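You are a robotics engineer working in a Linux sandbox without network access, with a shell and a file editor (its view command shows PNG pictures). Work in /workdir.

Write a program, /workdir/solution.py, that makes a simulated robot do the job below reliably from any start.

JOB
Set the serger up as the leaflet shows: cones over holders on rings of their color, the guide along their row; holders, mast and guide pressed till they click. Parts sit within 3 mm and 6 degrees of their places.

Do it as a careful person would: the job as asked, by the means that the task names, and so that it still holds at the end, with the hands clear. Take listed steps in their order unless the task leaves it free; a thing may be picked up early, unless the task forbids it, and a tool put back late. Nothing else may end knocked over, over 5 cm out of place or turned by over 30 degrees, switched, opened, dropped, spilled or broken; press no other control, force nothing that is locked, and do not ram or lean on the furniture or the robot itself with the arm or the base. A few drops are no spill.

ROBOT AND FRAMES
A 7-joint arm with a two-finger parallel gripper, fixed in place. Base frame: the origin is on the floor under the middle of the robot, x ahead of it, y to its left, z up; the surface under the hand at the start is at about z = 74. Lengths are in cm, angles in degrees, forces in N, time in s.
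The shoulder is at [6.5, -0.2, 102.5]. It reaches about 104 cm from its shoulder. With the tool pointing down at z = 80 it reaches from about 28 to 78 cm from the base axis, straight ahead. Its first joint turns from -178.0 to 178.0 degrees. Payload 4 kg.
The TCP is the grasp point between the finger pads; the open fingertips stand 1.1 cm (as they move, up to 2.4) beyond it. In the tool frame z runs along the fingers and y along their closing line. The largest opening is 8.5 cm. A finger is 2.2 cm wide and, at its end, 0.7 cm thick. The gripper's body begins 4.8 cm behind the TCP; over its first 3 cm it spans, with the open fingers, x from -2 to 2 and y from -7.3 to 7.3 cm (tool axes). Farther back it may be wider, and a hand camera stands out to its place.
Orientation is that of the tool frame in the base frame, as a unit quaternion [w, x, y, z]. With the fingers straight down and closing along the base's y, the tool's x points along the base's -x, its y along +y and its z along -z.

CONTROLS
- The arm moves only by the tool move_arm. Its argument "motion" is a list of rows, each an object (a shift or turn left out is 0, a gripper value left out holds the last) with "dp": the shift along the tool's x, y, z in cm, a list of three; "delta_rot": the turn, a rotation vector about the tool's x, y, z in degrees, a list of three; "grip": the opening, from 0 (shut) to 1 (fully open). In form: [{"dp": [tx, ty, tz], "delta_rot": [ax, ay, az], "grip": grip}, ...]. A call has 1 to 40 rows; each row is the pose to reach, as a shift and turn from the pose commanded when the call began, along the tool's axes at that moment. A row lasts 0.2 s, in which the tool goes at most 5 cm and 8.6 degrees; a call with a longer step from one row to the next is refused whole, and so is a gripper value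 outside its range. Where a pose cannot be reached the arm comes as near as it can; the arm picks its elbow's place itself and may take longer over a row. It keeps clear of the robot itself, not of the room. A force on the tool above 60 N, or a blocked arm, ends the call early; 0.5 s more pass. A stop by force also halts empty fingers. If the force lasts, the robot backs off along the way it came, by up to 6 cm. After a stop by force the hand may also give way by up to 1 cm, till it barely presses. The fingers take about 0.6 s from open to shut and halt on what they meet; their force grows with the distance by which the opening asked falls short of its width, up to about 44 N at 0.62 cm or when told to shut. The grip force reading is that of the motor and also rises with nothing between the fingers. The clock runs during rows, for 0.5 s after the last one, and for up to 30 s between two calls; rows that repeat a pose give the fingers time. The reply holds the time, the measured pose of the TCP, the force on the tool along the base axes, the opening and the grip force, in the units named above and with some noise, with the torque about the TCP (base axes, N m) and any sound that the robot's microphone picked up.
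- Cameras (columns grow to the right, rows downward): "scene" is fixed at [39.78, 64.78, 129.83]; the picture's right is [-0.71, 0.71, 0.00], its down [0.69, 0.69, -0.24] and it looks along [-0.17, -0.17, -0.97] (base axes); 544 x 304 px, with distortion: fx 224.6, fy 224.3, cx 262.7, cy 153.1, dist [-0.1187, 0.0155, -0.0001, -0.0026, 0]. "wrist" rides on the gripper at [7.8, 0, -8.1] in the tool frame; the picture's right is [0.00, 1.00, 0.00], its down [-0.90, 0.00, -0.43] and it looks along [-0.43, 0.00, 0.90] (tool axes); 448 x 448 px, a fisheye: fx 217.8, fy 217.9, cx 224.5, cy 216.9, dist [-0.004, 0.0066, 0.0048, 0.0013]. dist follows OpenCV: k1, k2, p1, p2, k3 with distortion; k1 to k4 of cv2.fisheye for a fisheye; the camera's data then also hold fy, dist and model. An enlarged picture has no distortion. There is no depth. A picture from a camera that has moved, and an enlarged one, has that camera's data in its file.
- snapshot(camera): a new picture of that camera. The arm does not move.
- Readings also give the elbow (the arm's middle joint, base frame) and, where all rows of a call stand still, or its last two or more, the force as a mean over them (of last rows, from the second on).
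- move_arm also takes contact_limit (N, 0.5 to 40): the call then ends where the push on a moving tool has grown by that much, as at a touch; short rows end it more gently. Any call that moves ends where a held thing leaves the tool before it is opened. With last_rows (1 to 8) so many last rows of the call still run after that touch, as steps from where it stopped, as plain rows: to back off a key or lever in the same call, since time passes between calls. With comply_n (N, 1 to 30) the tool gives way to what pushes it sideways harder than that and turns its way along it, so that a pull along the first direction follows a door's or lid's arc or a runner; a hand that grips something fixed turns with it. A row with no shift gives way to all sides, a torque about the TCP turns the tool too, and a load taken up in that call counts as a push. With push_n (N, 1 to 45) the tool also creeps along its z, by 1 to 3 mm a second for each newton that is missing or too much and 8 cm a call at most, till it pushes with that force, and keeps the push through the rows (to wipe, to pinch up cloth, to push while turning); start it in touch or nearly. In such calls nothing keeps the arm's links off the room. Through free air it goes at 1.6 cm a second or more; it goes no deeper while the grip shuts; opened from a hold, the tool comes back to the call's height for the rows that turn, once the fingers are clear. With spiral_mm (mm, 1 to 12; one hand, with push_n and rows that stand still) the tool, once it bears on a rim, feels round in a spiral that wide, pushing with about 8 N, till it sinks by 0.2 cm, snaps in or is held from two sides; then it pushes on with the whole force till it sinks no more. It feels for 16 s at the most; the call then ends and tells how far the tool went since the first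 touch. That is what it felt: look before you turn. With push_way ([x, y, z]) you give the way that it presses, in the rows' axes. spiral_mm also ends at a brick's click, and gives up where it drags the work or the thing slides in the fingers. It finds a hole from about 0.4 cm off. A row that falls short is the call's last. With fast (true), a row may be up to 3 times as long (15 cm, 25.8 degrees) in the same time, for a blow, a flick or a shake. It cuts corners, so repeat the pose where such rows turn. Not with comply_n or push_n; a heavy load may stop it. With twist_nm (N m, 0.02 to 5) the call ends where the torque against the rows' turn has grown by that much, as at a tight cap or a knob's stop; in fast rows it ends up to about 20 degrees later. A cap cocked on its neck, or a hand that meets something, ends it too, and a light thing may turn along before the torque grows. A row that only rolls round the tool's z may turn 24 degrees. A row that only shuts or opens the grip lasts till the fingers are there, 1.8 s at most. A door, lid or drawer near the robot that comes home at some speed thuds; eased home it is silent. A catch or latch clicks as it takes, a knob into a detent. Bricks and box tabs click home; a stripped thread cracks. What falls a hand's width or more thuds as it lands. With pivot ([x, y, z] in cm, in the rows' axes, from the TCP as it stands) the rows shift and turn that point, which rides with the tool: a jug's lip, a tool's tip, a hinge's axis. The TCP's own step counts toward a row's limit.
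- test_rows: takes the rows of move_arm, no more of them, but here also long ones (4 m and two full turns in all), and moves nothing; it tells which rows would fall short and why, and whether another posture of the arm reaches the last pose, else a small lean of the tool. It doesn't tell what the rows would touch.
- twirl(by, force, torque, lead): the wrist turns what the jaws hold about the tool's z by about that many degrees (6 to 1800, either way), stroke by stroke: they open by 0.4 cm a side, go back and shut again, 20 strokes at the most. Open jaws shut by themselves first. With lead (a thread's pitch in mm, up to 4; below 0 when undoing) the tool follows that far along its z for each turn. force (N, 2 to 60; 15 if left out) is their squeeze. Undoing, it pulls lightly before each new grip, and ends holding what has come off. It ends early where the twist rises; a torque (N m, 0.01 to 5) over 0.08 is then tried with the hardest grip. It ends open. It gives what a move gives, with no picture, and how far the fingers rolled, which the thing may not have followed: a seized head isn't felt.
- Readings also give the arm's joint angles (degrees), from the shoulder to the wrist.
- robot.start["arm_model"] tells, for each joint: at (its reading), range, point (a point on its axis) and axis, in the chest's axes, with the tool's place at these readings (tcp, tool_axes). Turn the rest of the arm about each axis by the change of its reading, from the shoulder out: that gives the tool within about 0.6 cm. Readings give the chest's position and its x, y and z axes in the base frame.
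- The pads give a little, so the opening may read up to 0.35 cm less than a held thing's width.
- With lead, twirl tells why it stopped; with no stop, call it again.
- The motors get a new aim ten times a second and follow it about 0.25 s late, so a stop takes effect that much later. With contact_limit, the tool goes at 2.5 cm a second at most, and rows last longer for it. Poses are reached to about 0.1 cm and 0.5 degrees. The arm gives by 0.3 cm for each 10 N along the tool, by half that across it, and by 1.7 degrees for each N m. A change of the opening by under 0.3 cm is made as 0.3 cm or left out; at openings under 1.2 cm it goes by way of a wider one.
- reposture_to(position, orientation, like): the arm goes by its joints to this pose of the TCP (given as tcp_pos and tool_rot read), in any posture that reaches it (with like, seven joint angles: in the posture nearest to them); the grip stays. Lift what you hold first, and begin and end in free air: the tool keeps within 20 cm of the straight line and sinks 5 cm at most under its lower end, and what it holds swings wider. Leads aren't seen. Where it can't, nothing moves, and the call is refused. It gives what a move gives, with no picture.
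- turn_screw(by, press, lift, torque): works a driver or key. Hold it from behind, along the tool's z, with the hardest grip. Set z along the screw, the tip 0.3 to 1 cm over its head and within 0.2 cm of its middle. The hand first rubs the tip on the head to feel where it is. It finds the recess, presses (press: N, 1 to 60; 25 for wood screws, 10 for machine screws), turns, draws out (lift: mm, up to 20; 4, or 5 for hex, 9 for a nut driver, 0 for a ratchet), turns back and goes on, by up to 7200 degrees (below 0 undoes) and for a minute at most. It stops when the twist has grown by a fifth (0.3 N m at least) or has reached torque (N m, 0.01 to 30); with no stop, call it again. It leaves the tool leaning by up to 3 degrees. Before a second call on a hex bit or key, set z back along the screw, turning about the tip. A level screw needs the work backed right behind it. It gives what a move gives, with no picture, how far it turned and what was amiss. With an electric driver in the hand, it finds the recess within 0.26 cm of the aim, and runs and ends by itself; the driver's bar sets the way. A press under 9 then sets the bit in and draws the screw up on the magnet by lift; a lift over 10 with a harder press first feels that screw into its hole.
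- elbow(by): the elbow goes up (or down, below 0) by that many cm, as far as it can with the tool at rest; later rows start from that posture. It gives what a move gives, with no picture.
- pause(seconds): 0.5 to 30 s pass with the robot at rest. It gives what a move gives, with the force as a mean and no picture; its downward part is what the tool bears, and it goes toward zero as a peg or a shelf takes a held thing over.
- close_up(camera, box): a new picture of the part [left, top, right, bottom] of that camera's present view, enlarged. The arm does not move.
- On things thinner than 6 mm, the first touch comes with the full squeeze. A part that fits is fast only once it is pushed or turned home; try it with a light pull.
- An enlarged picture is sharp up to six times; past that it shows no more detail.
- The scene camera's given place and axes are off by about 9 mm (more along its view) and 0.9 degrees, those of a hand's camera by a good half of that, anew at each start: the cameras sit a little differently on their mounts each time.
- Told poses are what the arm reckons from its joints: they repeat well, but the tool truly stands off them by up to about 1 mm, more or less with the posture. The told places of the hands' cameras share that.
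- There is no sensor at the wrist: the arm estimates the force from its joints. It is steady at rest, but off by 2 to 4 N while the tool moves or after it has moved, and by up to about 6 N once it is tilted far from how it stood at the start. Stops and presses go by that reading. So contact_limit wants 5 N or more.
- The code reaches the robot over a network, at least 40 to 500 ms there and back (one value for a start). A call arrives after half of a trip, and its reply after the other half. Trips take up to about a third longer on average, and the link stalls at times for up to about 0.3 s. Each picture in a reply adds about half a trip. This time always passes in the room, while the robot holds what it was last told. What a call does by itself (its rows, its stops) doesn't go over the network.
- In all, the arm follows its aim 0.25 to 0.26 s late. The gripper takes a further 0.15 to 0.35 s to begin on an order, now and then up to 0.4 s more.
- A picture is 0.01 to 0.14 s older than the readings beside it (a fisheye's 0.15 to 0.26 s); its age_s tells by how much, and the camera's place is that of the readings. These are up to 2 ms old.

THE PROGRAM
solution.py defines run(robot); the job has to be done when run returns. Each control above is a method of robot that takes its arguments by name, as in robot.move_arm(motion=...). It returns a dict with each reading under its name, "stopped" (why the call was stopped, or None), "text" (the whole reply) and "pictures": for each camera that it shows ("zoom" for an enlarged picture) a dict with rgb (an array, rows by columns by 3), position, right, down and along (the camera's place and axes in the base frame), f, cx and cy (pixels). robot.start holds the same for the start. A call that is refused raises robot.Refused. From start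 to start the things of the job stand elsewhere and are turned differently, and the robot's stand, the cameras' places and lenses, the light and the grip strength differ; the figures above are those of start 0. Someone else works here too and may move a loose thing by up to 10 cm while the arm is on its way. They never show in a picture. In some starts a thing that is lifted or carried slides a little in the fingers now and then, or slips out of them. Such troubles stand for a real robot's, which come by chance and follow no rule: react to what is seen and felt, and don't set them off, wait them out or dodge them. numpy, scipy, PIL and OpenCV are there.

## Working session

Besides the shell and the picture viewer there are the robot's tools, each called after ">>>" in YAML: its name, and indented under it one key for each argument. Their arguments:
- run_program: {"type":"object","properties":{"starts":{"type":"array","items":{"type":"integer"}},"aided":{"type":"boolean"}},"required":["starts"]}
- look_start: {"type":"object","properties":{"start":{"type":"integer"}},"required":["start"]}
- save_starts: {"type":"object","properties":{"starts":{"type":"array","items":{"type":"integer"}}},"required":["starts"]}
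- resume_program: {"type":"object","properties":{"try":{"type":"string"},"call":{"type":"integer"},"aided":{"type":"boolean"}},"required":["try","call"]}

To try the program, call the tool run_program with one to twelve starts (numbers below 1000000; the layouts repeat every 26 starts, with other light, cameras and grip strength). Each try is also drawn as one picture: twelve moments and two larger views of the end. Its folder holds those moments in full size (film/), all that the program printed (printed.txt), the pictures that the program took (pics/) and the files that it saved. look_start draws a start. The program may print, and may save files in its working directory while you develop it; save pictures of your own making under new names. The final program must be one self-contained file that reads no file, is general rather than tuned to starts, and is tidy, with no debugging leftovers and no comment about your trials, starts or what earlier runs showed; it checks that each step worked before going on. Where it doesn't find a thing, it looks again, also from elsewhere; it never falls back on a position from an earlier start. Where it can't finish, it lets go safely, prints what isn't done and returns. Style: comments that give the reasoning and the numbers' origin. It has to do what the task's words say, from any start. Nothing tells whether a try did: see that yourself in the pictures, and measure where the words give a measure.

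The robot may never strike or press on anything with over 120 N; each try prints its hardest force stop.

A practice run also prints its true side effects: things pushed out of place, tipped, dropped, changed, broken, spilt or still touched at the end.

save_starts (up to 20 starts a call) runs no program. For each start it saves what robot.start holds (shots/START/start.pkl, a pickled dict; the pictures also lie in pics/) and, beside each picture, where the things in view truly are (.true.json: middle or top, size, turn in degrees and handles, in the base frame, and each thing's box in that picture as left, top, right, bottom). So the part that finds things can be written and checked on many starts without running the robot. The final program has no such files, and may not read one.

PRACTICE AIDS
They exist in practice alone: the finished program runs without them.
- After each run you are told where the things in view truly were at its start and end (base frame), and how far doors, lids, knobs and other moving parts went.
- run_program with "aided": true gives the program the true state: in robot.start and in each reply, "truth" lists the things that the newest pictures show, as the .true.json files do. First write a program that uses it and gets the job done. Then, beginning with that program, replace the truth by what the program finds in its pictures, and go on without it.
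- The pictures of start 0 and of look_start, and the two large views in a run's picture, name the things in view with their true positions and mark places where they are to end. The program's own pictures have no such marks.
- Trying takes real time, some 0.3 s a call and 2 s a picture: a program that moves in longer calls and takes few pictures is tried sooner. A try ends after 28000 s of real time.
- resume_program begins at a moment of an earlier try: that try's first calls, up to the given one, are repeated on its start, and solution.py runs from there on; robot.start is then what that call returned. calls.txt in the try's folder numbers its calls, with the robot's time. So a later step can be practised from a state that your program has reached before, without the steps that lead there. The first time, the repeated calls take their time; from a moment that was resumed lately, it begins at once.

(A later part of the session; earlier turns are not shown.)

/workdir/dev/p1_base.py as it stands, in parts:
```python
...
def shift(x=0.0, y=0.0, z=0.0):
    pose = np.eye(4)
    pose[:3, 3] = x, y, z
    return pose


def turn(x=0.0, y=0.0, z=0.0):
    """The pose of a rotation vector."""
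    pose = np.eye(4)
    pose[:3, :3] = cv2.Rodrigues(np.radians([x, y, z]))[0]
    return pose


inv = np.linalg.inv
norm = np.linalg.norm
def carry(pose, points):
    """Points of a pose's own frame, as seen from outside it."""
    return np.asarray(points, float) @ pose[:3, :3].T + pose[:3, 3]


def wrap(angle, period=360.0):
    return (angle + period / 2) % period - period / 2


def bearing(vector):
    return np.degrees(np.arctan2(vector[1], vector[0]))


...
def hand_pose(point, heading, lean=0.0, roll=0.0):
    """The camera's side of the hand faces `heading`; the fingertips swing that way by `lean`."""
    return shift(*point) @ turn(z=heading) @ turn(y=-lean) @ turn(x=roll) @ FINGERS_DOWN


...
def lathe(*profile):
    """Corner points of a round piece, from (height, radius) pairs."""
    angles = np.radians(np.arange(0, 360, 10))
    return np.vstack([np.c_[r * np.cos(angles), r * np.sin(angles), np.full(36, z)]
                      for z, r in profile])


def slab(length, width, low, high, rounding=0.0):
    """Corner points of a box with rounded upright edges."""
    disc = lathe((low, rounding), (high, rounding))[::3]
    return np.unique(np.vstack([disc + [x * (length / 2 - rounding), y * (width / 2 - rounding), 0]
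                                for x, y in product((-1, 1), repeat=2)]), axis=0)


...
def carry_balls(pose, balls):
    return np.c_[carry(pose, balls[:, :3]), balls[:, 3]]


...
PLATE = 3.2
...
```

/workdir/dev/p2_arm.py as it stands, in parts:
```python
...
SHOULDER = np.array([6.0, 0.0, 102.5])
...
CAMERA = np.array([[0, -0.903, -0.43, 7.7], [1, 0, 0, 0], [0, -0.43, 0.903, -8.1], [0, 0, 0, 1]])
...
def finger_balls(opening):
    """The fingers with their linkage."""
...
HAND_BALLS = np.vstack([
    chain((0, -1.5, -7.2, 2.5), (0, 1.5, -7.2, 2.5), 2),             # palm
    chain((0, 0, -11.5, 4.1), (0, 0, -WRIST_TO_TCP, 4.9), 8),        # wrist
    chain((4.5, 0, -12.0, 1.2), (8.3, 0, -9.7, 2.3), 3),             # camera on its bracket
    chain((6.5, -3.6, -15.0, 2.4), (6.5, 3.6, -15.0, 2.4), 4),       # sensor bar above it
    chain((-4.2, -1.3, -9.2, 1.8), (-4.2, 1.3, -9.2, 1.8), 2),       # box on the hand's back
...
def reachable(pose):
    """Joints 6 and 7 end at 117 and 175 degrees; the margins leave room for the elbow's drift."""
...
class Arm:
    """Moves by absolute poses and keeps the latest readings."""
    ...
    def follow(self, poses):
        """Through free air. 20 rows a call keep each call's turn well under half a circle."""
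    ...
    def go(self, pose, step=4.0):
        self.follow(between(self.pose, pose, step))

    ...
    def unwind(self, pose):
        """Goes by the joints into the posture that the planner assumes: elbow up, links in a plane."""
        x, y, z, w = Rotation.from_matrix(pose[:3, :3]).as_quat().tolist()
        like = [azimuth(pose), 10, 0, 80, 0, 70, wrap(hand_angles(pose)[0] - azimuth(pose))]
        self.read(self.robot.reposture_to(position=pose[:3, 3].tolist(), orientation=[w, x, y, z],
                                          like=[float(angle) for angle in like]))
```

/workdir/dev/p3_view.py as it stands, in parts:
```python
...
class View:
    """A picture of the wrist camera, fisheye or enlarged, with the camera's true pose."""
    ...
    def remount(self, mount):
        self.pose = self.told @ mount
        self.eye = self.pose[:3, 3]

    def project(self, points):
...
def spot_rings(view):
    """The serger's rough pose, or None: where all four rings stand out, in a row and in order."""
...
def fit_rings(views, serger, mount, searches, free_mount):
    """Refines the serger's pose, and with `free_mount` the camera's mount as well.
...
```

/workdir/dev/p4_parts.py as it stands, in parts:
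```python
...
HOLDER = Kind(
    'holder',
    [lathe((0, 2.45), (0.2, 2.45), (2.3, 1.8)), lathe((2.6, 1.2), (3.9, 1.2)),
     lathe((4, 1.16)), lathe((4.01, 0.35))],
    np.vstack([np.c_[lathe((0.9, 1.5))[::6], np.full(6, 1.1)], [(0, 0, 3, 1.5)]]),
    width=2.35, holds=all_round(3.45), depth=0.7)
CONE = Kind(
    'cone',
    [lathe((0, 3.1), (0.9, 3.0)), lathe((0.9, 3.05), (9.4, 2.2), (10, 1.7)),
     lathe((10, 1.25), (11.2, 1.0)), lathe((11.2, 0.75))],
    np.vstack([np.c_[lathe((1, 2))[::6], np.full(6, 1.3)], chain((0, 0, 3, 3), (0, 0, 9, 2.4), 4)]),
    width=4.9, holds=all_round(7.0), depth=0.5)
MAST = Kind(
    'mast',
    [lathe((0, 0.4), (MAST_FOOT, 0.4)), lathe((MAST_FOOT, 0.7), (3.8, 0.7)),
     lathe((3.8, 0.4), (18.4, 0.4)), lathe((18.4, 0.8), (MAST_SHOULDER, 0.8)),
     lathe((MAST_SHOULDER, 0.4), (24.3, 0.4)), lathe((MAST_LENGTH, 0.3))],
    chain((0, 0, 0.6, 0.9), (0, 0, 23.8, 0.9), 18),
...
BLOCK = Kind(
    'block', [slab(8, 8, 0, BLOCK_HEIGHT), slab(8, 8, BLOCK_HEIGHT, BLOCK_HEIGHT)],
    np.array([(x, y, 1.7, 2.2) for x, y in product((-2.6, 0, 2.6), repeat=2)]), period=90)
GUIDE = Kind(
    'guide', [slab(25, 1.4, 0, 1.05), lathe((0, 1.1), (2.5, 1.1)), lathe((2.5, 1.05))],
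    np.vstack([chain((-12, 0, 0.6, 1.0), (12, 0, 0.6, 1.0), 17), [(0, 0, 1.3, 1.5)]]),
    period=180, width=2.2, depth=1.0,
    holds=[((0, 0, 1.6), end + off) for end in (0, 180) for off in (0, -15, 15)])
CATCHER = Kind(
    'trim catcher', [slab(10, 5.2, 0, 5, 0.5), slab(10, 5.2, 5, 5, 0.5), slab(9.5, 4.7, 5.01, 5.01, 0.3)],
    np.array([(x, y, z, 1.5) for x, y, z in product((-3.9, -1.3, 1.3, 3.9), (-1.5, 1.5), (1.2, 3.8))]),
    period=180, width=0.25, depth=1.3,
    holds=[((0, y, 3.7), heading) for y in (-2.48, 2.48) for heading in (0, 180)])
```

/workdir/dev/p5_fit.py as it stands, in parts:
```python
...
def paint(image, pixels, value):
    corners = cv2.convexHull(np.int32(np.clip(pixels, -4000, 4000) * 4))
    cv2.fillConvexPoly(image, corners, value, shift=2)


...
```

```bash
cd /workdir; cat > dev/x_collect.py <<'EOF'

NAMES={'cone holder':HOLDER,'serger cone':CONE,'thread mast':MAST,'mast block':BLOCK,'thread guide':GUIDE,'trim catcher':CATCHER}
class Job:
    def __init__(self, robot):
        self.robot=robot; self.arm=Arm(robot); self.mount=np.eye(4); self.serger=None; self.parts=[]
    def view(self, points=None, margin=4):
        if points is None:
            v=View(self.robot.snapshot(camera='wrist')['pictures']['wrist'],self.mount)
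        else:
            lens=View(self.robot.start['pictures']['wrist'],self.mount); lens.told=self.arm.pose@CAMERA; lens.remount(self.mount)
            u=lens.project(points); lo,hi=u.min(0),u.max(0); half=max(37,(hi-lo).max()/2+margin); c=(lo+hi)/2
            box=np.clip(np.r_[c-half,c+half],0,447).round().astype(int).tolist()
            v=View(self.robot.close_up(camera='wrist',box=box)['pictures']['zoom'],self.mount)
        v.clear=np.ones(v.rgb.shape[:2],np.float32)
        for b in carry_balls(self.arm.pose,np.vstack([finger_balls(self.arm.opening),HAND_BALLS[:2]])):
            paint(v.clear,v.project(b[:3]+b[3]*lathe((-.7,.7),(0,1),(.7,.7))[::4]),0)
        return v
    def vantage(self,point,swing=0,leans=(15,20,25,30,35,40,45,10,0)):
        for lean in leans:
            T=hand_pose(point,bearing(point-SHOULDER)+swing,lean)@shift(z=-(111-point[2])/np.cos(np.radians(lean)))
            if reachable(T): return T
    def survey(self,pts): return self.view(pts)
    def fish(self): return self.view()
    def zoom(self,t): return self.view(carry(shift(*t['centre'][:2],t['foot_top_z'][0])@turn(z=t['yaw']),np.vstack(NAMES[t['name']].pieces)),10)
    def work(self):
        a=self.arm
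        a.follow([shift(z=z)@a.pose for z in np.linspace(0,118-a.pose[2,3],6)[1:]])
        for i,az in enumerate((25,-25,70)):
            T=hand_pose(SHOULDER+carry(turn(z=az),(45,0,14)),az,20)
            a.unwind(T) if i==0 else a.go(T)
            a.follow([T]); S=spot_rings(self.view())
            if S is not None: break
        self.serger=S; yaw=bearing(S[:,0]); views=[]
        rings=carry(S,slab(32,9,PLATE,PLATE))
        for eye,h,lean in (((-2,6,48),10,25),((0,8,42),-80,10),((-8,4,42),0,30),((0,3,42),95,15)):
            a.go(hand_pose(carry(S,eye),yaw+h,lean)@shift(*-CAMERA[:3,3])); views.append(self.view(rings))
        self.serger,self.mount,n=fit_rings(views,S,self.mount,(1.0,.6,.35),True)
        S=self.serger
        print('serger',self.serger[:3,3],bearing(self.serger[:,0]),self.mount[:3,3],Rotation.from_matrix(self.mount[:3,:3]).as_rotvec(degrees=True),n)
        for spot in ((2,42,0),(2,14,0),(0,-40,0)):
            P=carry(S,spot); a.go(self.vantage(P)); self.fish()
            self.survey(P+lathe((0,27)))
            for t in list(self.robot.truth):
                if t['name']=='leaflet': print('leaflet',carry(inv(S),t['centre']),wrap(t['yaw']-yaw),t['size'])
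                elif norm(P[:2]-t['centre'][:2])<26: self.zoom(t)

def run(robot):
    Job(robot).work()
EOF
cat > dev/mk.sh <<'EOF'
cd /workdir/dev; cat p1_base.py p2_arm.py p3_view.py p4_parts.py p5_fit.py "$@" > ../solution.py; python -m py_compile ../solution.py
EOF
sh dev/mk.sh x_collect.py hook.py
```

```text
(no output)
```

>>> run_program:
  starts: [0,1,2,3,4,6,8,9,10,11,12,13]
  aided: true

```text
start 0: the program ran to its end; ended at 48 s after 43 calls; force stops 0; side effects: none; picture: runs/012_start0/film.png
truly, at the start (base frame, cm): serger cone middle [9.2, 78.3, 79.6], turned 28.0 degrees; serger cone middle [10.4, 64.3, 79.6], turned -37.0 degrees; serger cone middle [11.0, 46.4, 79.6], turned 48.0 degrees; serger cone middle [17.5, 55.6, 79.6], turned 43.0 degrees; trim catcher middle [65.6, 27.8, 76.5], turned 20.0 degrees; cone holder middle [-1.7, 66.0, 76.0], turned 37.0 degrees; cone holder middle [21.8, 45.1, 76.0], turned -30.0 degrees; cone holder middle [52.5, 58.2, 76.0], turned -32.0 degrees; cone holder middle [30.1, 53.3, 76.0], turned -51.0 degrees; thread mast middle [24.8, 69.8, 87.0], turned -48.0 degrees; thread guide middle [69.1, 8.8, 75.2], turned 33.0 degrees; mast block middle [24.8, 69.8, 75.7], turned -48.0 degrees
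truly, at the end (base frame, cm): serger cone middle [9.2, 78.3, 79.6], turned 28.0 degrees; serger cone middle [10.4, 64.3, 79.6], turned -37.0 degrees; serger cone middle [11.0, 46.4, 79.6], turned 48.0 degrees; serger cone middle [17.5, 55.6, 79.6], turned 43.0 degrees; trim catcher middle [65.6, 27.8, 76.5], turned 20.0 degrees; cone holder middle [-1.7, 66.0, 76.0], turned 37.0 degrees; cone holder middle [21.8, 45.1, 76.0], turned -30.0 degrees; cone holder middle [52.5, 58.2, 76.0], turned -32.0 degrees; cone holder middle [30.1, 53.3, 76.0], turned -51.0 degrees; thread mast middle [24.8, 69.8, 87.0], turned -48.0 degrees; thread guide middle [69.1, 8.8, 75.2], turned 33.0 degrees
39.0, 15.3, 0.2] F[0.0, 0.8, 0.3] w8.5 f0 j3=-43  
  #18 pic 6 view
serger [35.54 44.08 74.  ] 44.633106739705106 [ 0.09  0.61 -0.58] [-0.76  0.03  0.35] 1122
  #19 37s go p[7.28, 65.51, 110.98] a[88.9, 14.9, -0.1] F[-0.7, 0.8, 0.7] w8.5 f0 j3=-24  
  #20 pic 7 fish>view
  #21 pic 8 survey>view
  #22 pic 9 zoom>view
  #23 pic 10 zoom>view
  #24 pic 11 zoom>view
  #25 pic 12 zoom>view
  #26 pic 13 zoom>view
  #27 pic 14 zoom>view
leaflet [27.42 32.68 13.3 ] -86.0 [42.0, 19.3, 26.5]
  #28 41s go p[23.61, 46.17, 111.01] a[69.2, 15.1, -0.2] F[-1.0, 0.7, -0.7] w8.5 f0 j3=-22  
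  #29 pic 15 fish>view
  #30 pic 16 survey>view
  #31 pic 17 zoom>view
  #32 pic 18 zoom>view
  #33 pic 19 zoom>view
  #34 pic 20 zoom>view
  #35 pic 21 zoom>view
  #36 pic 22 zoom>view
  #37 pic 23 zoom>view
  #38 pic 24 zoom>view
  #39 47s go p[54.0, 12.99, 110.73] a[15.0, 14.8, 0.4] F[-2.0, 0.6, 0.5] w8.5 f0 j3=0  
  #40 pic 25 fish>view
  #41 pic 26 survey>view
  #42 pic 27 zoom>view
  #43 pic 28 zoom>view
cpu 2

start 1: the program ran to its end; ended at 42 s after 38 calls; force stops 0; side effects: none; picture: runs/012_start1/film.png
truly, at the start (base frame, cm): serger cone middle [40.2, 24.3, 79.6], turned -55.0 degrees; serger cone middle [67.7, 36.5, 79.6], turned 62.0 degrees; serger cone middle [42.0, 43.1, 79.6], turned 38.0 degrees; serger cone middle [54.4, 36.4, 79.6], turned -39.0 degrees; trim catcher middle [53.2, -51.1, 76.5], turned 37.0 degrees; cone holder middle [46.1, 9.8, 76.0], turned 124.0 degrees; cone holder middle [51.5, 20.1, 76.0], turned -15.0 degrees; cone holder middle [61.0, 11.2, 76.0], turned 38.0 degrees; cone holder middle [71.3, 9.5, 76.0], turned -147.0 degrees; thread mast middle [63.1, 24.5, 87.0], turned -95.0 degrees; thread guide middle [50.3, -34.9, 75.2], turned 0.0 degrees
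truly, at the end (base frame, cm): serger cone middle [40.2, 24.3, 79.6], turned -55.0 degrees; serger cone middle [67.7, 36.5, 79.6], turned 62.0 degrees; serger cone middle [42.0, 43.1, 79.6], turned 38.0 degrees; serger cone middle [54.4, 36.4, 79.6], turned -39.0 degrees; trim catcher middle [53.2, -51.1, 76.5], turned 37.0 degrees; cone holder middle [46.1, 9.8, 76.0], turned 124.0 degrees; cone holder middle [51.5, 20.1, 76.0], turned -15.0 degrees; cone holder middle [61.0, 11.2, 76.0], turned 38.0 degrees; cone holder middle [71.3, 9.5, 76.0], turned -147.0 degrees; thread mast middle [63.1, 24.5, 87.0], turned -95.0 degrees; thread guide middle [50.3, -34.9, 75.2], turned 0.0 degrees
[57.24, -2.55, 106.05] a[94.8, 14.9, -0.1] F[0.3, 0.6, 0.6] w8.52 f0 j3=23  
  #12 pic 4 view
serger [56.35  1.05 74.  ] -0.028260304047840423 [-0.66  0.1   0.35] [ 0.42 -0.62  0.14] 1127
  #13 30s go p[50.61, 36.75, 111.09] a[39.2, 14.9, 0.1] F[-0.7, 0.5, 1.8] w8.52 f0 j3=35  
  #14 pic 5 fish>view
  #15 pic 6 survey>view
  #16 pic 7 zoom>view
  #17 pic 8 zoom>view
  #18 pic 9 zoom>view
  #19 pic 10 zoom>view
  #20 pic 11 zoom>view
  #21 pic 12 zoom>view
  #22 34s go p[48.98, 12.23, 110.94] a[16.4, 15.0, 0.1] F[0.8, 0.6, 0.6] w8.52 f0 j3=44  
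  #23 pic 13 fish>view
  #24 pic 14 survey>view
  #25 pic 15 zoom>view
  #26 pic 16 zoom>view
  #27 pic 17 zoom>view
  #28 pic 18 zoom>view
  #29 pic 19 zoom>view
  #30 pic 20 zoom>view
  #31 pic 21 zoom>view
  #32 pic 22 zoom>view
  #33 pic 23 zoom>view
  #34 41s go p[48.42, -32.84, 110.99] a[-37.8, 14.8, -0.2] F[-1.6, 0.8, 1.1] w8.52 f0 j3=61  
  #35 pic 24 fish>view
  #36 pic 25 survey>view
  #37 pic 26 zoom>view
  #38 pic 27 zoom>view
cpu 1

start 2: the program ran to its end; ended at 43 s after 38 calls; force stops 0; side effects: none; picture: runs/012_start2/film.png
truly, at the start (base frame, cm): serger cone middle [91.6, 5.5, 79.6], turned 178.0 degrees; serger cone middle [70.9, 14.0, 79.6], turned 119.0 degrees; serger cone middle [57.8, 1.4, 79.6], turned -35.0 degrees; serger cone middle [79.7, 8.7, 79.6], turned -149.0 degrees; trim catcher middle [39.1, -53.5, 76.5], turned -152.0 degrees; cone holder middle [53.3, -7.7, 76.0], turned 77.0 degrees; cone holder middle [58.0, 13.4, 76.0], turned 146.0 degrees; cone holder middle [62.4, -13.6, 76.0], turned 91.0 degrees; cone holder middle [78.2, -8.7, 76.0], turned 119.0 degrees; thread mast middle [73.8, -0.2, 87.0], turned -136.0 degrees; thread guide middle [45.0, -45.3, 75.2], turned 142.0 degrees
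truly, at the end (base frame, cm): serger cone middle [91.6, 5.5, 79.6], turned 178.0 degrees; serger cone middle [70.9, 14.0, 79.6], turned 119.0 degrees; serger cone middle [57.8, 1.4, 79.6], turned -35.0 degrees; serger cone middle [79.7, 8.7, 79.6], turned -149.0 degrees; trim catcher middle [39.1, -53.5, 76.5], turned -152.0 degrees; cone holder middle [53.3, -7.7, 76.0], turned 77.0 degrees; cone holder middle [58.0, 13.4, 76.0], turned 146.0 degrees; cone holder middle [62.4, -13.6, 76.0], turned 91.0 degrees; cone holder middle [78.2, -8.7, 76.0], turned 119.0 degrees; thread mast middle [73.8, -0.2, 87.0], turned -136.0 degrees; thread guide middle [45.0, -45.3, 75.2], turned 142.0 degrees
26s go p[53.1, -19.13, 106.11] a[50.7, 15.1, 0.1] F[0.4, 0.0, 0.2] w8.51 f0 j3=-11  
  #12 pic 4 view
serger [ 54.56 -17.9   74.  ] -45.4142941007552 [ 0.12 -0.09 -0.98] [0.08 0.18 0.8 ] 1123
  #13 29s go p[72.49, 8.59, 111.04] a[7.4, 19.7, -0.1] F[0.2, -1.1, 0.4] w8.51 f0 j3=1  
  #14 pic 5 fish>view
  #15 pic 6 survey>view
  #16 pic 7 zoom>view
  #17 pic 8 zoom>view
  #18 pic 9 zoom>view
  #19 pic 10 zoom>view
  #20 pic 11 zoom>view
  #21 pic 12 zoom>view
  #22 34s go p[56.12, -8.06, 110.84] a[-9.0, 15.1, 0.4] F[0.8, -0.1, 0.9] w8.51 f0 j3=5  
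  #23 pic 13 fish>view
  #24 pic 14 survey>view
  #25 pic 15 zoom>view
  #26 pic 16 zoom>view
  #27 pic 17 zoom>view
  #28 pic 18 zoom>view
  #29 pic 19 zoom>view
  #30 pic 20 zoom>view
  #31 pic 21 zoom>view
  #32 pic 22 zoom>view
  #33 pic 23 zoom>view
  #34 41s go p[21.95, -36.75, 111.02] a[-66.7, 15.0, 0.1] F[0.0, 0.3, 0.1] w8.51 f0 j3=30  
  #35 pic 24 fish>view
  #36 pic 25 survey>view
  #37 pic 26 zoom>view
  #38 pic 27 zoom>view
cpu 1

start 3: the program ran to its end; ended at 52 s after 44 calls; force stops 0; side effects: none; picture: runs/012_start3/film.png
truly, at the start (base frame, cm): serger cone middle [11.8, 41.6, 79.6], turned -103.0 degrees; serger cone middle [6.1, 78.9, 79.6], turned 1.0 degrees; serger cone middle [26.4, 62.2, 79.6], turned 120.0 degrees; serger cone middle [0.1, 69.7, 79.6], turned 33.0 degrees; trim catcher middle [70.3, 19.2, 76.5], turned -90.0 degrees; cone holder middle [6.1, 56.0, 76.0], turned -24.0 degrees; cone holder middle [0.5, 50.2, 76.0], turned 27.0 degrees; cone holder middle [-10.8, 68.6, 76.0], turned 121.0 degrees; cone holder middle [17.4, 52.1, 76.0], turned -33.0 degrees; thread mast middle [15.0, 69.5, 87.0], turned -35.0 degrees; thread guide middle [54.1, 21.2, 75.2], turned -137.0 degrees
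truly, at the end (base frame, cm): serger cone middle [11.8, 41.6, 79.6], turned -103.0 degrees; serger cone middle [6.1, 78.9, 79.6], turned 1.0 degrees; serger cone middle [26.4, 62.2, 79.6], turned 120.0 degrees; serger cone middle [0.1, 69.7, 79.6], turned 33.0 degrees; trim catcher middle [70.3, 19.2, 76.5], turned -90.0 degrees; cone holder middle [6.1, 56.0, 76.0], turned -24.0 degrees; cone holder middle [0.5, 50.2, 76.0], turned 27.0 degrees; cone holder middle [-10.8, 68.6, 76.0], turned 121.0 degrees; cone holder middle [17.4, 52.1, 76.0], turned -33.0 degrees; thread mast middle [15.0, 69.5, 87.0], turned -35.0 degrees; thread guide middle [54.1, 21.2, 75.2], turned -137.0 degrees
go p[29.77, 41.6, 106.04] a[140.9, 15.1, 0.2] F[-1.1, 0.0, -0.1] w8.52 f0 j3=-8  
  #18 pic 6 view
serger [28.43 44.04 74.  ] 44.63544253592647 [ 0.25 -0.84  0.2 ] [ 0.65 -0.34  0.6 ] 1137
  #19 40s go p[1.12, 65.43, 111.12] a[94.3, 14.8, 0.1] F[0.4, -0.8, -1.8] w8.52 f0 j3=4  
  #20 pic 7 fish>view
  #21 pic 8 survey>view
  #22 pic 9 zoom>view
  #23 pic 10 zoom>view
  #24 pic 11 zoom>view
  #25 pic 12 zoom>view
  #26 pic 13 zoom>view
  #27 pic 14 zoom>view
  #28 pic 15 zoom>view
  #29 45s go p[17.54, 45.8, 110.93] a[75.8, 15.0, 0.1] F[-1.0, 0.2, -1.8] w8.52 f0 j3=8  
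  #30 pic 16 fish>view
  #31 pic 17 survey>view
  #32 pic 18 zoom>view
  #33 pic 19 zoom>view
  #34 pic 20 zoom>view
  #35 pic 21 zoom>view
  #36 pic 22 zoom>view
  #37 pic 23 zoom>view
  #38 pic 24 zoom>view
  #39 pic 25 zoom>view
  #40 51s go p[46.95, 12.61, 111.02] a[17.0, 15.3, 0.2] F[-0.3, -0.8, 1.0] w8.52 f0 j3=34  
  #41 pic 26 fish>view
  #42 pic 27 survey>view
  #43 pic 28 zoom>view
  #44 pic 29 zoom>view
cpu 2

start 4: the program ran to its end; ended at 51 s after 39 calls; force stops 0; side effects: none; picture: runs/012_start4/film.png
truly, at the start (base frame, cm): serger cone middle [48.6, 46.4, 79.6], turned 168.0 degrees; serger cone middle [36.1, 51.3, 79.6], turned 159.0 degrees; serger cone middle [35.7, 40.9, 79.6], turned 62.0 degrees; serger cone middle [64.4, 52.9, 79.6], turned 177.0 degrees; trim catcher middle [46.4, -22.1, 76.5], turned 130.0 degrees; cone holder middle [51.5, 25.5, 76.0], turned 139.0 degrees; cone holder middle [38.3, 24.4, 76.0], turned -15.0 degrees; cone holder middle [53.6, 37.1, 76.0], turned -96.0 degrees; cone holder middle [66.5, 30.0, 76.0], turned -108.0 degrees; thread mast middle [64.1, 41.7, 87.0], turned -96.0 degrees; thread guide middle [62.5, -22.2, 75.2], turned 112.0 degrees
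truly, at the end (base frame, cm): serger cone middle [48.6, 46.4, 79.6], turned 168.0 degrees; serger cone middle [36.1, 51.3, 79.6], turned 159.0 degrees; serger cone middle [35.7, 40.9, 79.6], turned 62.0 degrees; serger cone middle [64.4, 52.9, 79.6], turned 177.0 degrees; trim catcher middle [46.4, -22.1, 76.5], turned 130.0 degrees; cone holder middle [51.5, 25.5, 76.0], turned 139.0 degrees; cone holder middle [38.3, 24.4, 76.0], turned -15.0 degrees; cone holder middle [53.6, 37.1, 76.0], turned -96.0 degrees; cone holder middle [66.5, 30.0, 76.0], turned -108.0 degrees; thread mast middle [64.1, 41.7, 87.0], turned -96.0 degrees; thread guide middle [62.5, -22.2, 75.2], turned 112.0 degrees
4] a[95.3, 15.1, 0.3] F[0.5, 0.9, 2.3] w8.52 f0 j3=3  
  #12 pic 4 view
serger [51.28 15.89 74.  ] -0.20655480443959331 [-0.03 -0.2  -0.5 ] [-0.45 -0.1   0.19] 1127
  #13 32s go p[47.27, 50.17, 110.92] a[50.5, 15.0, 0.0] F[-0.8, 1.9, 2.7] w8.52 f0 j3=12  
  #14 pic 5 fish>view
  #15 pic 6 survey>view
  #16 pic 7 zoom>view
  #17 pic 8 zoom>view
  #18 pic 9 zoom>view
  #19 pic 10 zoom>view
  #20 pic 11 zoom>view
  #21 pic 12 zoom>view
  #22 pic 13 zoom>view
  #23 40s go p[44.97, 24.74, 111.06] a[32.3, 14.9, -0.5] F[0.5, 0.7, 1.0] w8.52 f0 j3=18  
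  #24 pic 14 fish>view
  #25 pic 15 survey>view
  #26 pic 16 zoom>view
  #27 pic 17 zoom>view
  #28 pic 18 zoom>view
  #29 pic 19 zoom>view
  #30 pic 20 zoom>view
  #31 pic 21 zoom>view
  #32 pic 22 zoom>view
  #33 pic 23 zoom>view
  #34 pic 24 zoom>view
  #35 49s go p[42.38, -19.48, 110.85] a[-28.0, 14.9, 0.2] F[-1.6, 0.4, 1.4] w8.52 f0 j3=42  
  #36 pic 25 fish>view
  #37 pic 26 survey>view
  #38 pic 27 zoom>view
  #39 pic 28 zoom>view
cpu 1

start 6: the program ran to its end; ended at 38 s after 38 calls; force stops 0; side effects: none; picture: runs/012_start6/film.png
truly, at the start (base frame, cm): serger cone middle [42.4, 58.8, 79.6], turned 34.0 degrees; serger cone middle [42.4, 26.6, 79.6], turned 116.0 degrees; serger cone middle [66.6, 45.1, 79.6], turned 15.0 degrees; serger cone middle [42.8, 48.5, 79.6], turned 131.0 degrees; trim catcher middle [40.0, -32.1, 76.5], turned 33.0 degrees; cone holder middle [54.7, 23.2, 76.0], turned -121.0 degrees; cone holder middle [32.8, 40.2, 76.0], turned -151.0 degrees; cone holder middle [66.8, 26.0, 76.0], turned -98.0 degrees; cone holder middle [63.7, 36.3, 76.0], turned 170.0 degrees; thread mast middle [51.4, 37.0, 87.0], turned -90.0 degrees; thread guide middle [65.2, -20.2, 75.2], turned 1.0 degrees; mast block middle [51.4, 37.0, 75.7], turned -90.0 degrees
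truly, at the end (base frame, cm): serger cone middle [42.4, 58.8, 79.6], turned 34.0 degrees; serger cone middle [42.4, 26.6, 79.6], turned 116.0 degrees; serger cone middle [66.6, 45.1, 79.6], turned 15.0 degrees; serger cone middle [42.8, 48.5, 79.6], turned 131.0 degrees; trim catcher middle [40.0, -32.1, 76.5], turned 33.0 degrees; cone holder middle [54.7, 23.2, 76.0], turned -121.0 degrees; cone holder middle [32.8, 40.2, 76.0], turned -151.0 degrees; cone holder middle [66.8, 26.0, 76.0], turned -98.0 degrees; cone holder middle [63.7, 36.3, 76.0], turned 170.0 degrees; thread mast middle [51.4, 37.0, 87.0], turned -90.0 degrees; thread guide middle [65.2, -20.2, 75.2], turned 1.0 degrees
 go p[51.24, 13.92, 106.11] a[94.9, 15.3, -0.0] F[-1.5, -0.5, 1.2] w8.53 f0 j3=8  
  #12 pic 4 view
serger [51.25 16.04 74.  ] -0.297457315941475 [-0.3  -0.47  0.49] [0.1  0.66 0.54] 1127
  #13 28s go p[47.06, 50.42, 111.01] a[50.7, 15.0, 0.2] F[-0.2, 0.2, 1.4] w8.53 f0 j3=15  
  #14 pic 5 fish>view
  #15 pic 6 survey>view
  #16 pic 7 zoom>view
  #17 pic 8 zoom>view
  #18 pic 9 zoom>view
  #19 pic 10 zoom>view
  #20 pic 11 zoom>view
  #21 pic 12 zoom>view
  #22 32s go p[45.08, 24.62, 111.03] a[32.7, 15.1, -0.4] F[1.0, -0.1, 0.3] w8.53 f0 j3=22  
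  #23 pic 13 fish>view
  #24 pic 14 survey>view
  #25 pic 15 zoom>view
  #26 pic 16 zoom>view
  #27 pic 17 zoom>view
  #28 pic 18 zoom>view
  #29 pic 19 zoom>view
  #30 pic 20 zoom>view
  #31 pic 21 zoom>view
  #32 pic 22 zoom>view
  #33 pic 23 zoom>view
  #34 37s go p[42.11, -19.28, 111.0] a[-28.1, 15.0, 0.1] F[0.3, -1.1, 0.3] w8.53 f0 j3=45  
  #35 pic 24 fish>view
  #36 pic 25 survey>view
  #37 pic 26 zoom>view
  #38 pic 27 zoom>view
cpu 1

start 8: the program ran to its end; ended at 41 s after 42 calls; force stops 0; side effects: none; picture: runs/012_start8/film.png
truly, at the start (base frame, cm): serger cone middle [62.7, -1.6, 79.6], turned -129.0 degrees; serger cone middle [86.6, -6.1, 79.6], turned -140.0 degrees; serger cone middle [65.2, -18.7, 79.6], turned -168.0 degrees; serger cone middle [77.6, 3.4, 79.6], turned -34.0 degrees; trim catcher middle [25.1, -59.2, 76.5], turned 39.0 degrees; cone holder middle [71.0, 12.2, 76.0], turned 2.0 degrees; cone holder middle [55.2, -10.5, 76.0], turned -140.0 degrees; cone holder middle [70.2, -27.1, 76.0], turned -67.0 degrees; cone holder middle [72.1, -6.8, 76.0], turned -41.0 degrees; thread mast middle [82.7, -15.1, 87.0], turned -133.0 degrees; thread guide middle [31.0, -50.2, 75.2], turned 142.0 degrees
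truly, at the end (base frame, cm): serger cone middle [62.7, -1.6, 79.6], turned -129.0 degrees; serger cone middle [86.6, -6.1, 79.6], turned -140.0 degrees; serger cone middle [65.2, -18.7, 79.6], turned -168.0 degrees; serger cone middle [77.6, 3.4, 79.6], turned -34.0 degrees; trim catcher middle [25.1, -59.2, 76.5], turned 39.0 degrees; cone holder middle [71.0, 12.2, 76.0], turned 2.0 degrees; cone holder middle [55.2, -10.5, 76.0], turned -140.0 degrees; cone holder middle [70.2, -27.1, 76.0], turned -67.0 degrees; cone holder middle [72.1, -6.8, 76.0], turned -41.0 degrees; thread mast middle [82.7, -15.1, 87.0], turned -133.0 degrees; thread guide middle [31.0, -50.2, 75.2], turned 142.0 degrees
06.09] a[51.1, 15.4, 0.3] F[2.3, 0.1, 1.2] w8.53 f0 j3=-5  
  #15 pic 5 view
serger [ 54.68 -24.94  74.  ] -45.17290996354718 [-0.1  -0.41  0.12] [0.18 0.47 0.35] 1135
  #16 32s go p[72.47, 2.7, 110.93] a[2.3, 19.9, -0.4] F[3.4, 0.1, 0.9] w8.53 f0 j3=7  
  #17 pic 6 fish>view
  #18 pic 7 survey>view
  #19 pic 8 zoom>view
  #20 pic 9 zoom>view
  #21 pic 10 zoom>view
  #22 pic 11 zoom>view
  #23 pic 12 zoom>view
  #24 pic 13 zoom>view
  #25 pic 14 zoom>view
  #26 36s go p[56.45, -13.97, 110.96] a[-15.2, 15.0, 0.3] F[0.9, 2.2, 3.0] w8.53 f0 j3=12  
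  #27 pic 15 fish>view
  #28 pic 16 survey>view
  #29 pic 17 zoom>view
  #30 pic 18 zoom>view
  #31 pic 19 zoom>view
  #32 pic 20 zoom>view
  #33 pic 21 zoom>view
  #34 pic 22 zoom>view
  #35 pic 23 zoom>view
  #36 pic 24 zoom>view
  #37 pic 25 zoom>view
  #38 40s go p[22.65, -43.74, 111.07] a[-69.2, 15.1, 0.1] F[2.8, 0.2, 1.9] w8.53 f0 j3=35  
  #39 pic 26 fish>view
  #40 pic 27 survey>view
  #41 pic 28 zoom>view
  #42 pic 29 zoom>view
cpu 2

start 9: the program ran to its end; ended at 36 s after 37 calls; force stops 0; side effects: none; picture: runs/012_start9/film.png
truly, at the start (base frame, cm): serger cone middle [61.6, 58.8, 79.6], turned 109.0 degrees; serger cone middle [52.4, 33.9, 79.6], turned -90.0 degrees; serger cone middle [48.3, 45.6, 79.6], turned -62.0 degrees; serger cone middle [46.0, 56.0, 79.6], turned 108.0 degrees; trim catcher middle [56.3, -34.5, 76.5], turned -66.0 degrees; cone holder middle [37.5, 27.0, 76.0], turned 48.0 degrees; cone holder middle [71.0, 25.9, 76.0], turned -106.0 degrees; cone holder middle [46.9, 23.0, 76.0], turned -2.0 degrees; cone holder middle [60.7, 29.0, 76.0], turned 95.0 degrees; thread mast middle [59.9, 44.3, 87.0], turned -53.0 degrees
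truly, at the end (base frame, cm): serger cone middle [61.6, 58.8, 79.6], turned 109.0 degrees; serger cone middle [52.4, 33.9, 79.6], turned -90.0 degrees; serger cone middle [48.3, 45.6, 79.6], turned -62.0 degrees; serger cone middle [46.0, 56.0, 79.6], turned 108.0 degrees; trim catcher middle [56.3, -34.5, 76.5], turned -66.0 degrees; cone holder middle [37.5, 27.0, 76.0], turned 48.0 degrees; cone holder middle [71.0, 25.9, 76.0], turned -106.0 degrees; cone holder middle [46.9, 23.0, 76.0], turned -2.0 degrees; cone holder middle [60.7, 29.0, 76.0], turned 95.0 degrees; thread mast middle [59.9, 44.3, 87.0], turned -53.0 degrees; thread guide middle [60.8, -17.6, 75.2], turned 3.0 degrees
3 view
  #11 24s go p[52.6, 14.56, 106.12] a[94.9, 15.0, 0.3] F[-1.1, -0.2, -0.6] w8.52 f0 j3=-1  
  #12 pic 4 view
serger [51.42 15.96 74.  ] 0.07282892750109882 [ 0.57  0.6  -0.47] [-0.13 -0.22 -0.09] 1134
  #13 27s go p[47.12, 50.38, 110.89] a[50.8, 15.0, -0.1] F[-0.3, -0.5, -0.6] w8.52 f0 j3=9  
  #14 pic 5 fish>view
  #15 pic 6 survey>view
  #16 pic 7 zoom>view
  #17 pic 8 zoom>view
  #18 pic 9 zoom>view
  #19 pic 10 zoom>view
  #20 pic 11 zoom>view
  #21 pic 12 zoom>view
  #22 31s go p[45.02, 24.61, 111.03] a[32.1, 14.9, 0.0] F[0.1, 0.4, -0.9] w8.52 f0 j3=13  
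  #23 pic 13 fish>view
  #24 pic 14 survey>view
  #25 pic 15 zoom>view
  #26 pic 16 zoom>view
  #27 pic 17 zoom>view
  #28 pic 18 zoom>view
  #29 pic 19 zoom>view
  #30 pic 20 zoom>view
  #31 pic 21 zoom>view
  #32 pic 22 zoom>view
  #33 36s go p[42.69, -19.44, 110.96] a[-27.8, 14.8, 0.1] F[-0.6, 0.6, -0.7] w8.52 f0 j3=38  
  #34 pic 23 fish>view
  #35 pic 24 survey>view
  #36 pic 25 zoom>view
  #37 pic 26 zoom>view
cpu 1

start 10: the program ran to its end; ended at 42 s after 38 calls; force stops 0; side effects: none; picture: runs/012_start10/film.png
truly, at the start (base frame, cm): serger cone middle [28.7, 56.9, 79.6], turned -38.0 degrees; serger cone middle [15.4, 52.4, 79.6], turned -72.0 degrees; serger cone middle [22.4, 43.9, 79.6], turned 8.0 degrees; serger cone middle [22.9, 63.3, 79.6], turned -42.0 degrees; trim catcher middle [70.7, -2.9, 76.5], turned -33.0 degrees; cone holder middle [46.3, 59.9, 76.0], turned -4.0 degrees; cone holder middle [39.1, 44.3, 76.0], turned -126.0 degrees; cone holder middle [4.7, 60.2, 76.0], turned 170.0 degrees; cone holder middle [19.0, 78.5, 76.0], turned 81.0 degrees; thread mast middle [31.5, 71.0, 87.0], turned -44.0 degrees; thread guide middle [68.3, 16.6, 75.2], turned -119.0 degrees
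truly, at the end (base frame, cm): serger cone middle [28.7, 56.9, 79.6], turned -38.0 degrees; serger cone middle [15.4, 52.4, 79.6], turned -72.0 degrees; serger cone middle [22.4, 43.9, 79.6], turned 8.0 degrees; serger cone middle [22.9, 63.3, 79.6], turned -42.0 degrees; trim catcher middle [70.7, -2.9, 76.5], turned -33.0 degrees; cone holder middle [46.3, 59.9, 76.0], turned -4.0 degrees; cone holder middle [39.1, 44.3, 76.0], turned -126.0 degrees; cone holder middle [4.7, 60.2, 76.0], turned 170.0 degrees; cone holder middle [19.0, 78.5, 76.0], turned 81.0 degrees; thread mast middle [31.5, 71.0, 87.0], turned -44.0 degrees; thread guide middle [68.3, 16.6, 75.2], turned -119.0 degrees
o p[47.56, 39.15, 106.16] a[138.9, 15.0, -0.0] F[-1.8, -0.8, 0.0] w8.51 f0 j3=-30  
  #12 pic 4 view
serger [46.17 40.52 74.  ] 44.68260389246491 [-0.28 -0.43 -0.63] [0.1  0.27 0.12] 1132
  #13 29s go p[16.34, 62.04, 111.08] a[80.4, 14.9, -0.1] F[0.3, -0.6, 2.1] w8.51 f0 j3=-14  
  #14 pic 5 fish>view
  #15 pic 6 survey>view
  #16 pic 7 zoom>view
  #17 pic 8 zoom>view
  #18 pic 9 zoom>view
  #19 pic 10 zoom>view
  #20 pic 11 zoom>view
  #21 pic 12 zoom>view
  #22 pic 13 zoom>view
  #23 34s go p[32.64, 43.37, 110.9] a[58.4, 15.0, 0.4] F[-0.8, 0.0, 0.6] w8.51 f0 j3=-9  
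  #24 pic 14 fish>view
  #25 pic 15 survey>view
  #26 pic 16 zoom>view
  #27 pic 17 zoom>view
  #28 pic 18 zoom>view
  #29 pic 19 zoom>view
  #30 pic 20 zoom>view
  #31 pic 21 zoom>view
  #32 pic 22 zoom>view
  #33 pic 23 zoom>view
  #34 41s go p[64.65, 10.43, 111.17] a[10.1, 15.3, -0.1] F[0.2, -0.3, 1.7] w8.51 f0 j3=10  
  #35 pic 24 fish>view
  #36 pic 25 survey>view
  #37 pic 26 zoom>view
  #38 pic 27 zoom>view
cpu 1

start 11: the program ran to its end; ended at 50 s after 43 calls; force stops 0; side effects: none; picture: runs/012_start11/film.png
truly, at the start (base frame, cm): serger cone middle [19.5, 53.9, 79.6], turned -146.0 degrees; serger cone middle [8.1, 48.8, 79.6], turned -140.0 degrees; serger cone middle [47.0, 54.6, 79.6], turned -128.0 degrees; serger cone middle [12.6, 59.0, 79.6], turned -134.0 degrees; trim catcher middle [56.8, 4.8, 76.5], turned 39.0 degrees; cone holder middle [-3.4, 58.0, 76.0], turned 90.0 degrees; cone holder middle [20.9, 26.8, 76.0], turned -19.0 degrees; cone holder middle [29.6, 47.5, 76.0], turned -128.0 degrees; cone holder middle [36.9, 61.0, 76.0], turned 78.0 degrees; thread mast middle [23.2, 71.4, 87.0], turned -75.0 degrees; thread guide middle [67.3, 24.1, 75.2], turned 119.0 degrees; mast block middle [23.2, 71.4, 75.7], turned -75.0 degrees
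truly, at the end (base frame, cm): serger cone middle [19.5, 53.9, 79.6], turned -146.0 degrees; serger cone middle [8.1, 48.8, 79.6], turned -140.0 degrees; serger cone middle [47.0, 54.6, 79.6], turned -128.0 degrees; serger cone middle [12.6, 59.0, 79.6], turned -134.0 degrees; trim catcher middle [56.8, 4.8, 76.5], turned 39.0 degrees; cone holder middle [-3.4, 58.0, 76.0], turned 90.0 degrees; cone holder middle [20.9, 26.8, 76.0], turned -19.0 degrees; cone holder middle [29.6, 47.5, 76.0], turned -128.0 degrees; cone holder middle [36.9, 61.0, 76.0], turned 78.0 degrees; thread mast middle [23.2, 71.4, 87.0], turned -75.0 degrees; thread guide middle [67.3, 24.1, 75.2], turned 119.0 degrees
ic 5 view
  #17 34s go p[34.06, 39.16, 106.08] a[138.8, 15.2, 0.4] F[0.6, -0.4, -0.4] w8.52 f0 j3=6  
  #18 pic 6 view
serger [32.12 40.53 74.  ] 44.655266655546534 [ 0.31 -0.25  0.54] [-0.15 -0.34  0.14] 1138
  #19 38s go p[4.25, 61.91, 110.94] a[91.8, 15.0, -0.2] F[1.1, -0.8, 0.6] w8.52 f0 j3=13  
  #20 pic 7 fish>view
  #21 pic 8 survey>view
  #22 pic 9 zoom>view
  #23 pic 10 zoom>view
  #24 pic 11 zoom>view
  #25 pic 12 zoom>view
  #26 pic 13 zoom>view
  #27 pic 14 zoom>view
  #28 43s go p[20.54, 42.42, 111.03] a[70.8, 15.1, -0.0] F[0.9, 0.2, -0.2] w8.52 f0 j3=11  
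  #29 pic 15 fish>view
  #30 pic 16 survey>view
  #31 pic 17 zoom>view
  #32 pic 18 zoom>view
  #33 pic 19 zoom>view
  #34 pic 20 zoom>view
  #35 pic 21 zoom>view
  #36 pic 22 zoom>view
  #37 pic 23 zoom>view
  #38 pic 24 zoom>view
  #39 49s go p[50.58, 9.99, 111.03] a[12.8, 15.0, -0.2] F[0.3, 1.2, -0.3] w8.52 f0 j3=38  
  #40 pic 25 fish>view
  #41 pic 26 survey>view
  #42 pic 27 zoom>view
  #43 pic 28 zoom>view
cpu 2

start 12: the program ran to its end; ended at 35 s after 37 calls; force stops 0; side effects: none; picture: runs/012_start12/film.png
truly, at the start (base frame, cm): serger cone middle [51.8, 43.1, 79.6], turned -104.0 degrees; serger cone middle [39.9, 61.1, 79.6], turned 62.0 degrees; serger cone middle [57.0, 66.8, 79.6], turned -71.0 degrees; serger cone middle [63.8, 34.9, 79.6], turned -174.0 degrees; cone holder middle [39.9, 47.9, 76.0], turned 151.0 degrees; cone holder middle [49.7, 35.1, 76.0], turned -89.0 degrees; cone holder middle [43.5, 27.1, 76.0], turned -158.0 degrees; cone holder middle [77.3, 19.8, 76.0], turned 24.0 degrees; thread mast middle [59.4, 55.2, 87.0], turned -116.0 degrees; thread guide middle [52.8, -20.3, 75.2], turned 148.0 degrees
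truly, at the end (base frame, cm): serger cone middle [51.8, 43.1, 79.6], turned -104.0 degrees; serger cone middle [39.9, 61.1, 79.6], turned 62.0 degrees; serger cone middle [57.0, 66.8, 79.6], turned -71.0 degrees; serger cone middle [63.8, 34.9, 79.6], turned -174.0 degrees; trim catcher middle [67.4, -6.0, 76.5], turned -11.0 degrees; cone holder middle [39.9, 47.9, 76.0], turned 151.0 degrees; cone holder middle [49.7, 35.1, 76.0], turned -89.0 degrees; cone holder middle [43.5, 27.1, 76.0], turned -158.0 degrees; cone holder middle [77.3, 19.8, 76.0], turned 24.0 degrees; thread mast middle [59.4, 55.2, 87.0], turned -116.0 degrees; thread guide middle [52.8, -20.3, 75.2], turned 148.0 degrees
c 3 view
  #11 23s go p[56.49, 18.57, 106.14] a[94.7, 14.8, 0.2] F[-1.4, -0.4, -0.4] w8.5 f0 j3=-30  
  #12 pic 4 view
serger [56.21 20.91 74.  ] -0.23545899811453497 [ 0.23 -0.36 -0.19] [-0.04 -0.43  0.44] 1034
  #13 26s go p[49.74, 52.58, 111.13] a[50.2, 20.4, 0.0] F[0.6, 1.0, 0.5] w8.5 f0 j3=-13  
  #14 pic 5 fish>view
  #15 pic 6 survey>view
  #16 pic 7 zoom>view
  #17 pic 8 zoom>view
  #18 pic 9 zoom>view
  #19 pic 10 zoom>view
  #20 pic 11 zoom>view
  #21 pic 12 zoom>view
  #22 30s go p[50.11, 29.3, 111.08] a[33.7, 15.0, -0.1] F[-0.1, 0.5, 0.4] w8.5 f0 j3=-10  
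  #23 pic 13 fish>view
  #24 pic 14 survey>view
  #25 pic 15 zoom>view
  #26 pic 16 zoom>view
  #27 pic 17 zoom>view
  #28 pic 18 zoom>view
  #29 pic 19 zoom>view
  #30 pic 20 zoom>view
  #31 pic 21 zoom>view
  #32 pic 22 zoom>view
  #33 34s go p[46.89, -15.54, 111.09] a[-20.8, 14.9, 0.1] F[-1.0, 1.7, -0.6] w8.5 f0 j3=12  
  #34 pic 23 fish>view
  #35 pic 24 survey>view
  #36 pic 25 zoom>view
  #37 pic 26 zoom>view
cpu 1

start 13: the program ran to its end; ended at 37 s after 38 calls; force stops 0; side effects: none; picture: runs/012_start13/film.png
truly, at the start (base frame, cm): serger cone middle [45.5, 25.9, 79.6], turned 28.0 degrees; serger cone middle [37.0, 49.8, 79.6], turned 18.0 degrees; serger cone middle [62.4, 58.3, 79.6], turned -9.0 degrees; serger cone middle [48.8, 45.2, 79.6], turned -76.0 degrees; trim catcher middle [47.5, -26.4, 76.5], turned -51.0 degrees; cone holder middle [41.0, 35.4, 76.0], turned 105.0 degrees; cone holder middle [32.2, 39.3, 76.0], turned -31.0 degrees; cone holder middle [58.2, 24.9, 76.0], turned -100.0 degrees; cone holder middle [65.6, 30.0, 76.0], turned -93.0 degrees; thread mast middle [64.2, 44.1, 87.0], turned -75.0 degrees
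truly, at the end (base frame, cm): serger cone middle [45.5, 25.9, 79.6], turned 28.0 degrees; serger cone middle [37.0, 49.8, 79.6], turned 18.0 degrees; serger cone middle [62.4, 58.3, 79.6], turned -9.0 degrees; serger cone middle [48.8, 45.2, 79.6], turned -76.0 degrees; trim catcher middle [47.5, -26.4, 76.5], turned -51.0 degrees; cone holder middle [41.0, 35.4, 76.0], turned 105.0 degrees; cone holder middle [32.2, 39.3, 76.0], turned -31.0 degrees; cone holder middle [58.2, 24.9, 76.0], turned -100.0 degrees; cone holder middle [65.6, 30.0, 76.0], turned -93.0 degrees; thread mast middle [64.2, 44.1, 87.0], turned -75.0 degrees; thread guide middle [61.6, -22.8, 75.2], turned 103.0 degrees
go p[51.26, 14.36, 106.2] a[95.3, 15.0, 0.1] F[0.0, 1.2, 0.6] w8.53 f0 j3=9  
  #12 pic 4 view
serger [51.37 16.01 74.  ] -0.04331533642422696 [ 0.2  -0.31 -0.4 ] [ 0.37  0.53 -0.01] 1106
  #13 26s go p[47.14, 50.39, 110.92] a[50.7, 15.0, -0.4] F[0.4, 1.1, 0.0] w8.53 f0 j3=14  
  #14 pic 5 fish>view
  #15 pic 6 survey>view
  #16 pic 7 zoom>view
  #17 pic 8 zoom>view
  #18 pic 9 zoom>view
  #19 pic 10 zoom>view
  #20 pic 11 zoom>view
  #21 pic 12 zoom>view
  #22 30s go p[45.05, 24.62, 110.97] a[32.1, 14.9, 0.6] F[-0.2, 2.2, -1.4] w8.53 f0 j3=21  
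  #23 pic 13 fish>view
  #24 pic 14 survey>view
  #25 pic 15 zoom>view
  #26 pic 16 zoom>view
  #27 pic 17 zoom>view
  #28 pic 18 zoom>view
  #29 pic 19 zoom>view
  #30 pic 20 zoom>view
  #31 pic 21 zoom>view
  #32 pic 22 zoom>view
  #33 pic 23 zoom>view
  #34 36s go p[42.7, -19.32, 111.17] a[-27.8, 15.3, -0.0] F[0.4, 0.0, 0.8] w8.53 f0 j3=44  
  #35 pic 24 fish>view
  #36 pic 25 survey>view
  #37 pic 26 zoom>view
  #38 pic 27 zoom>view
cpu 1
```

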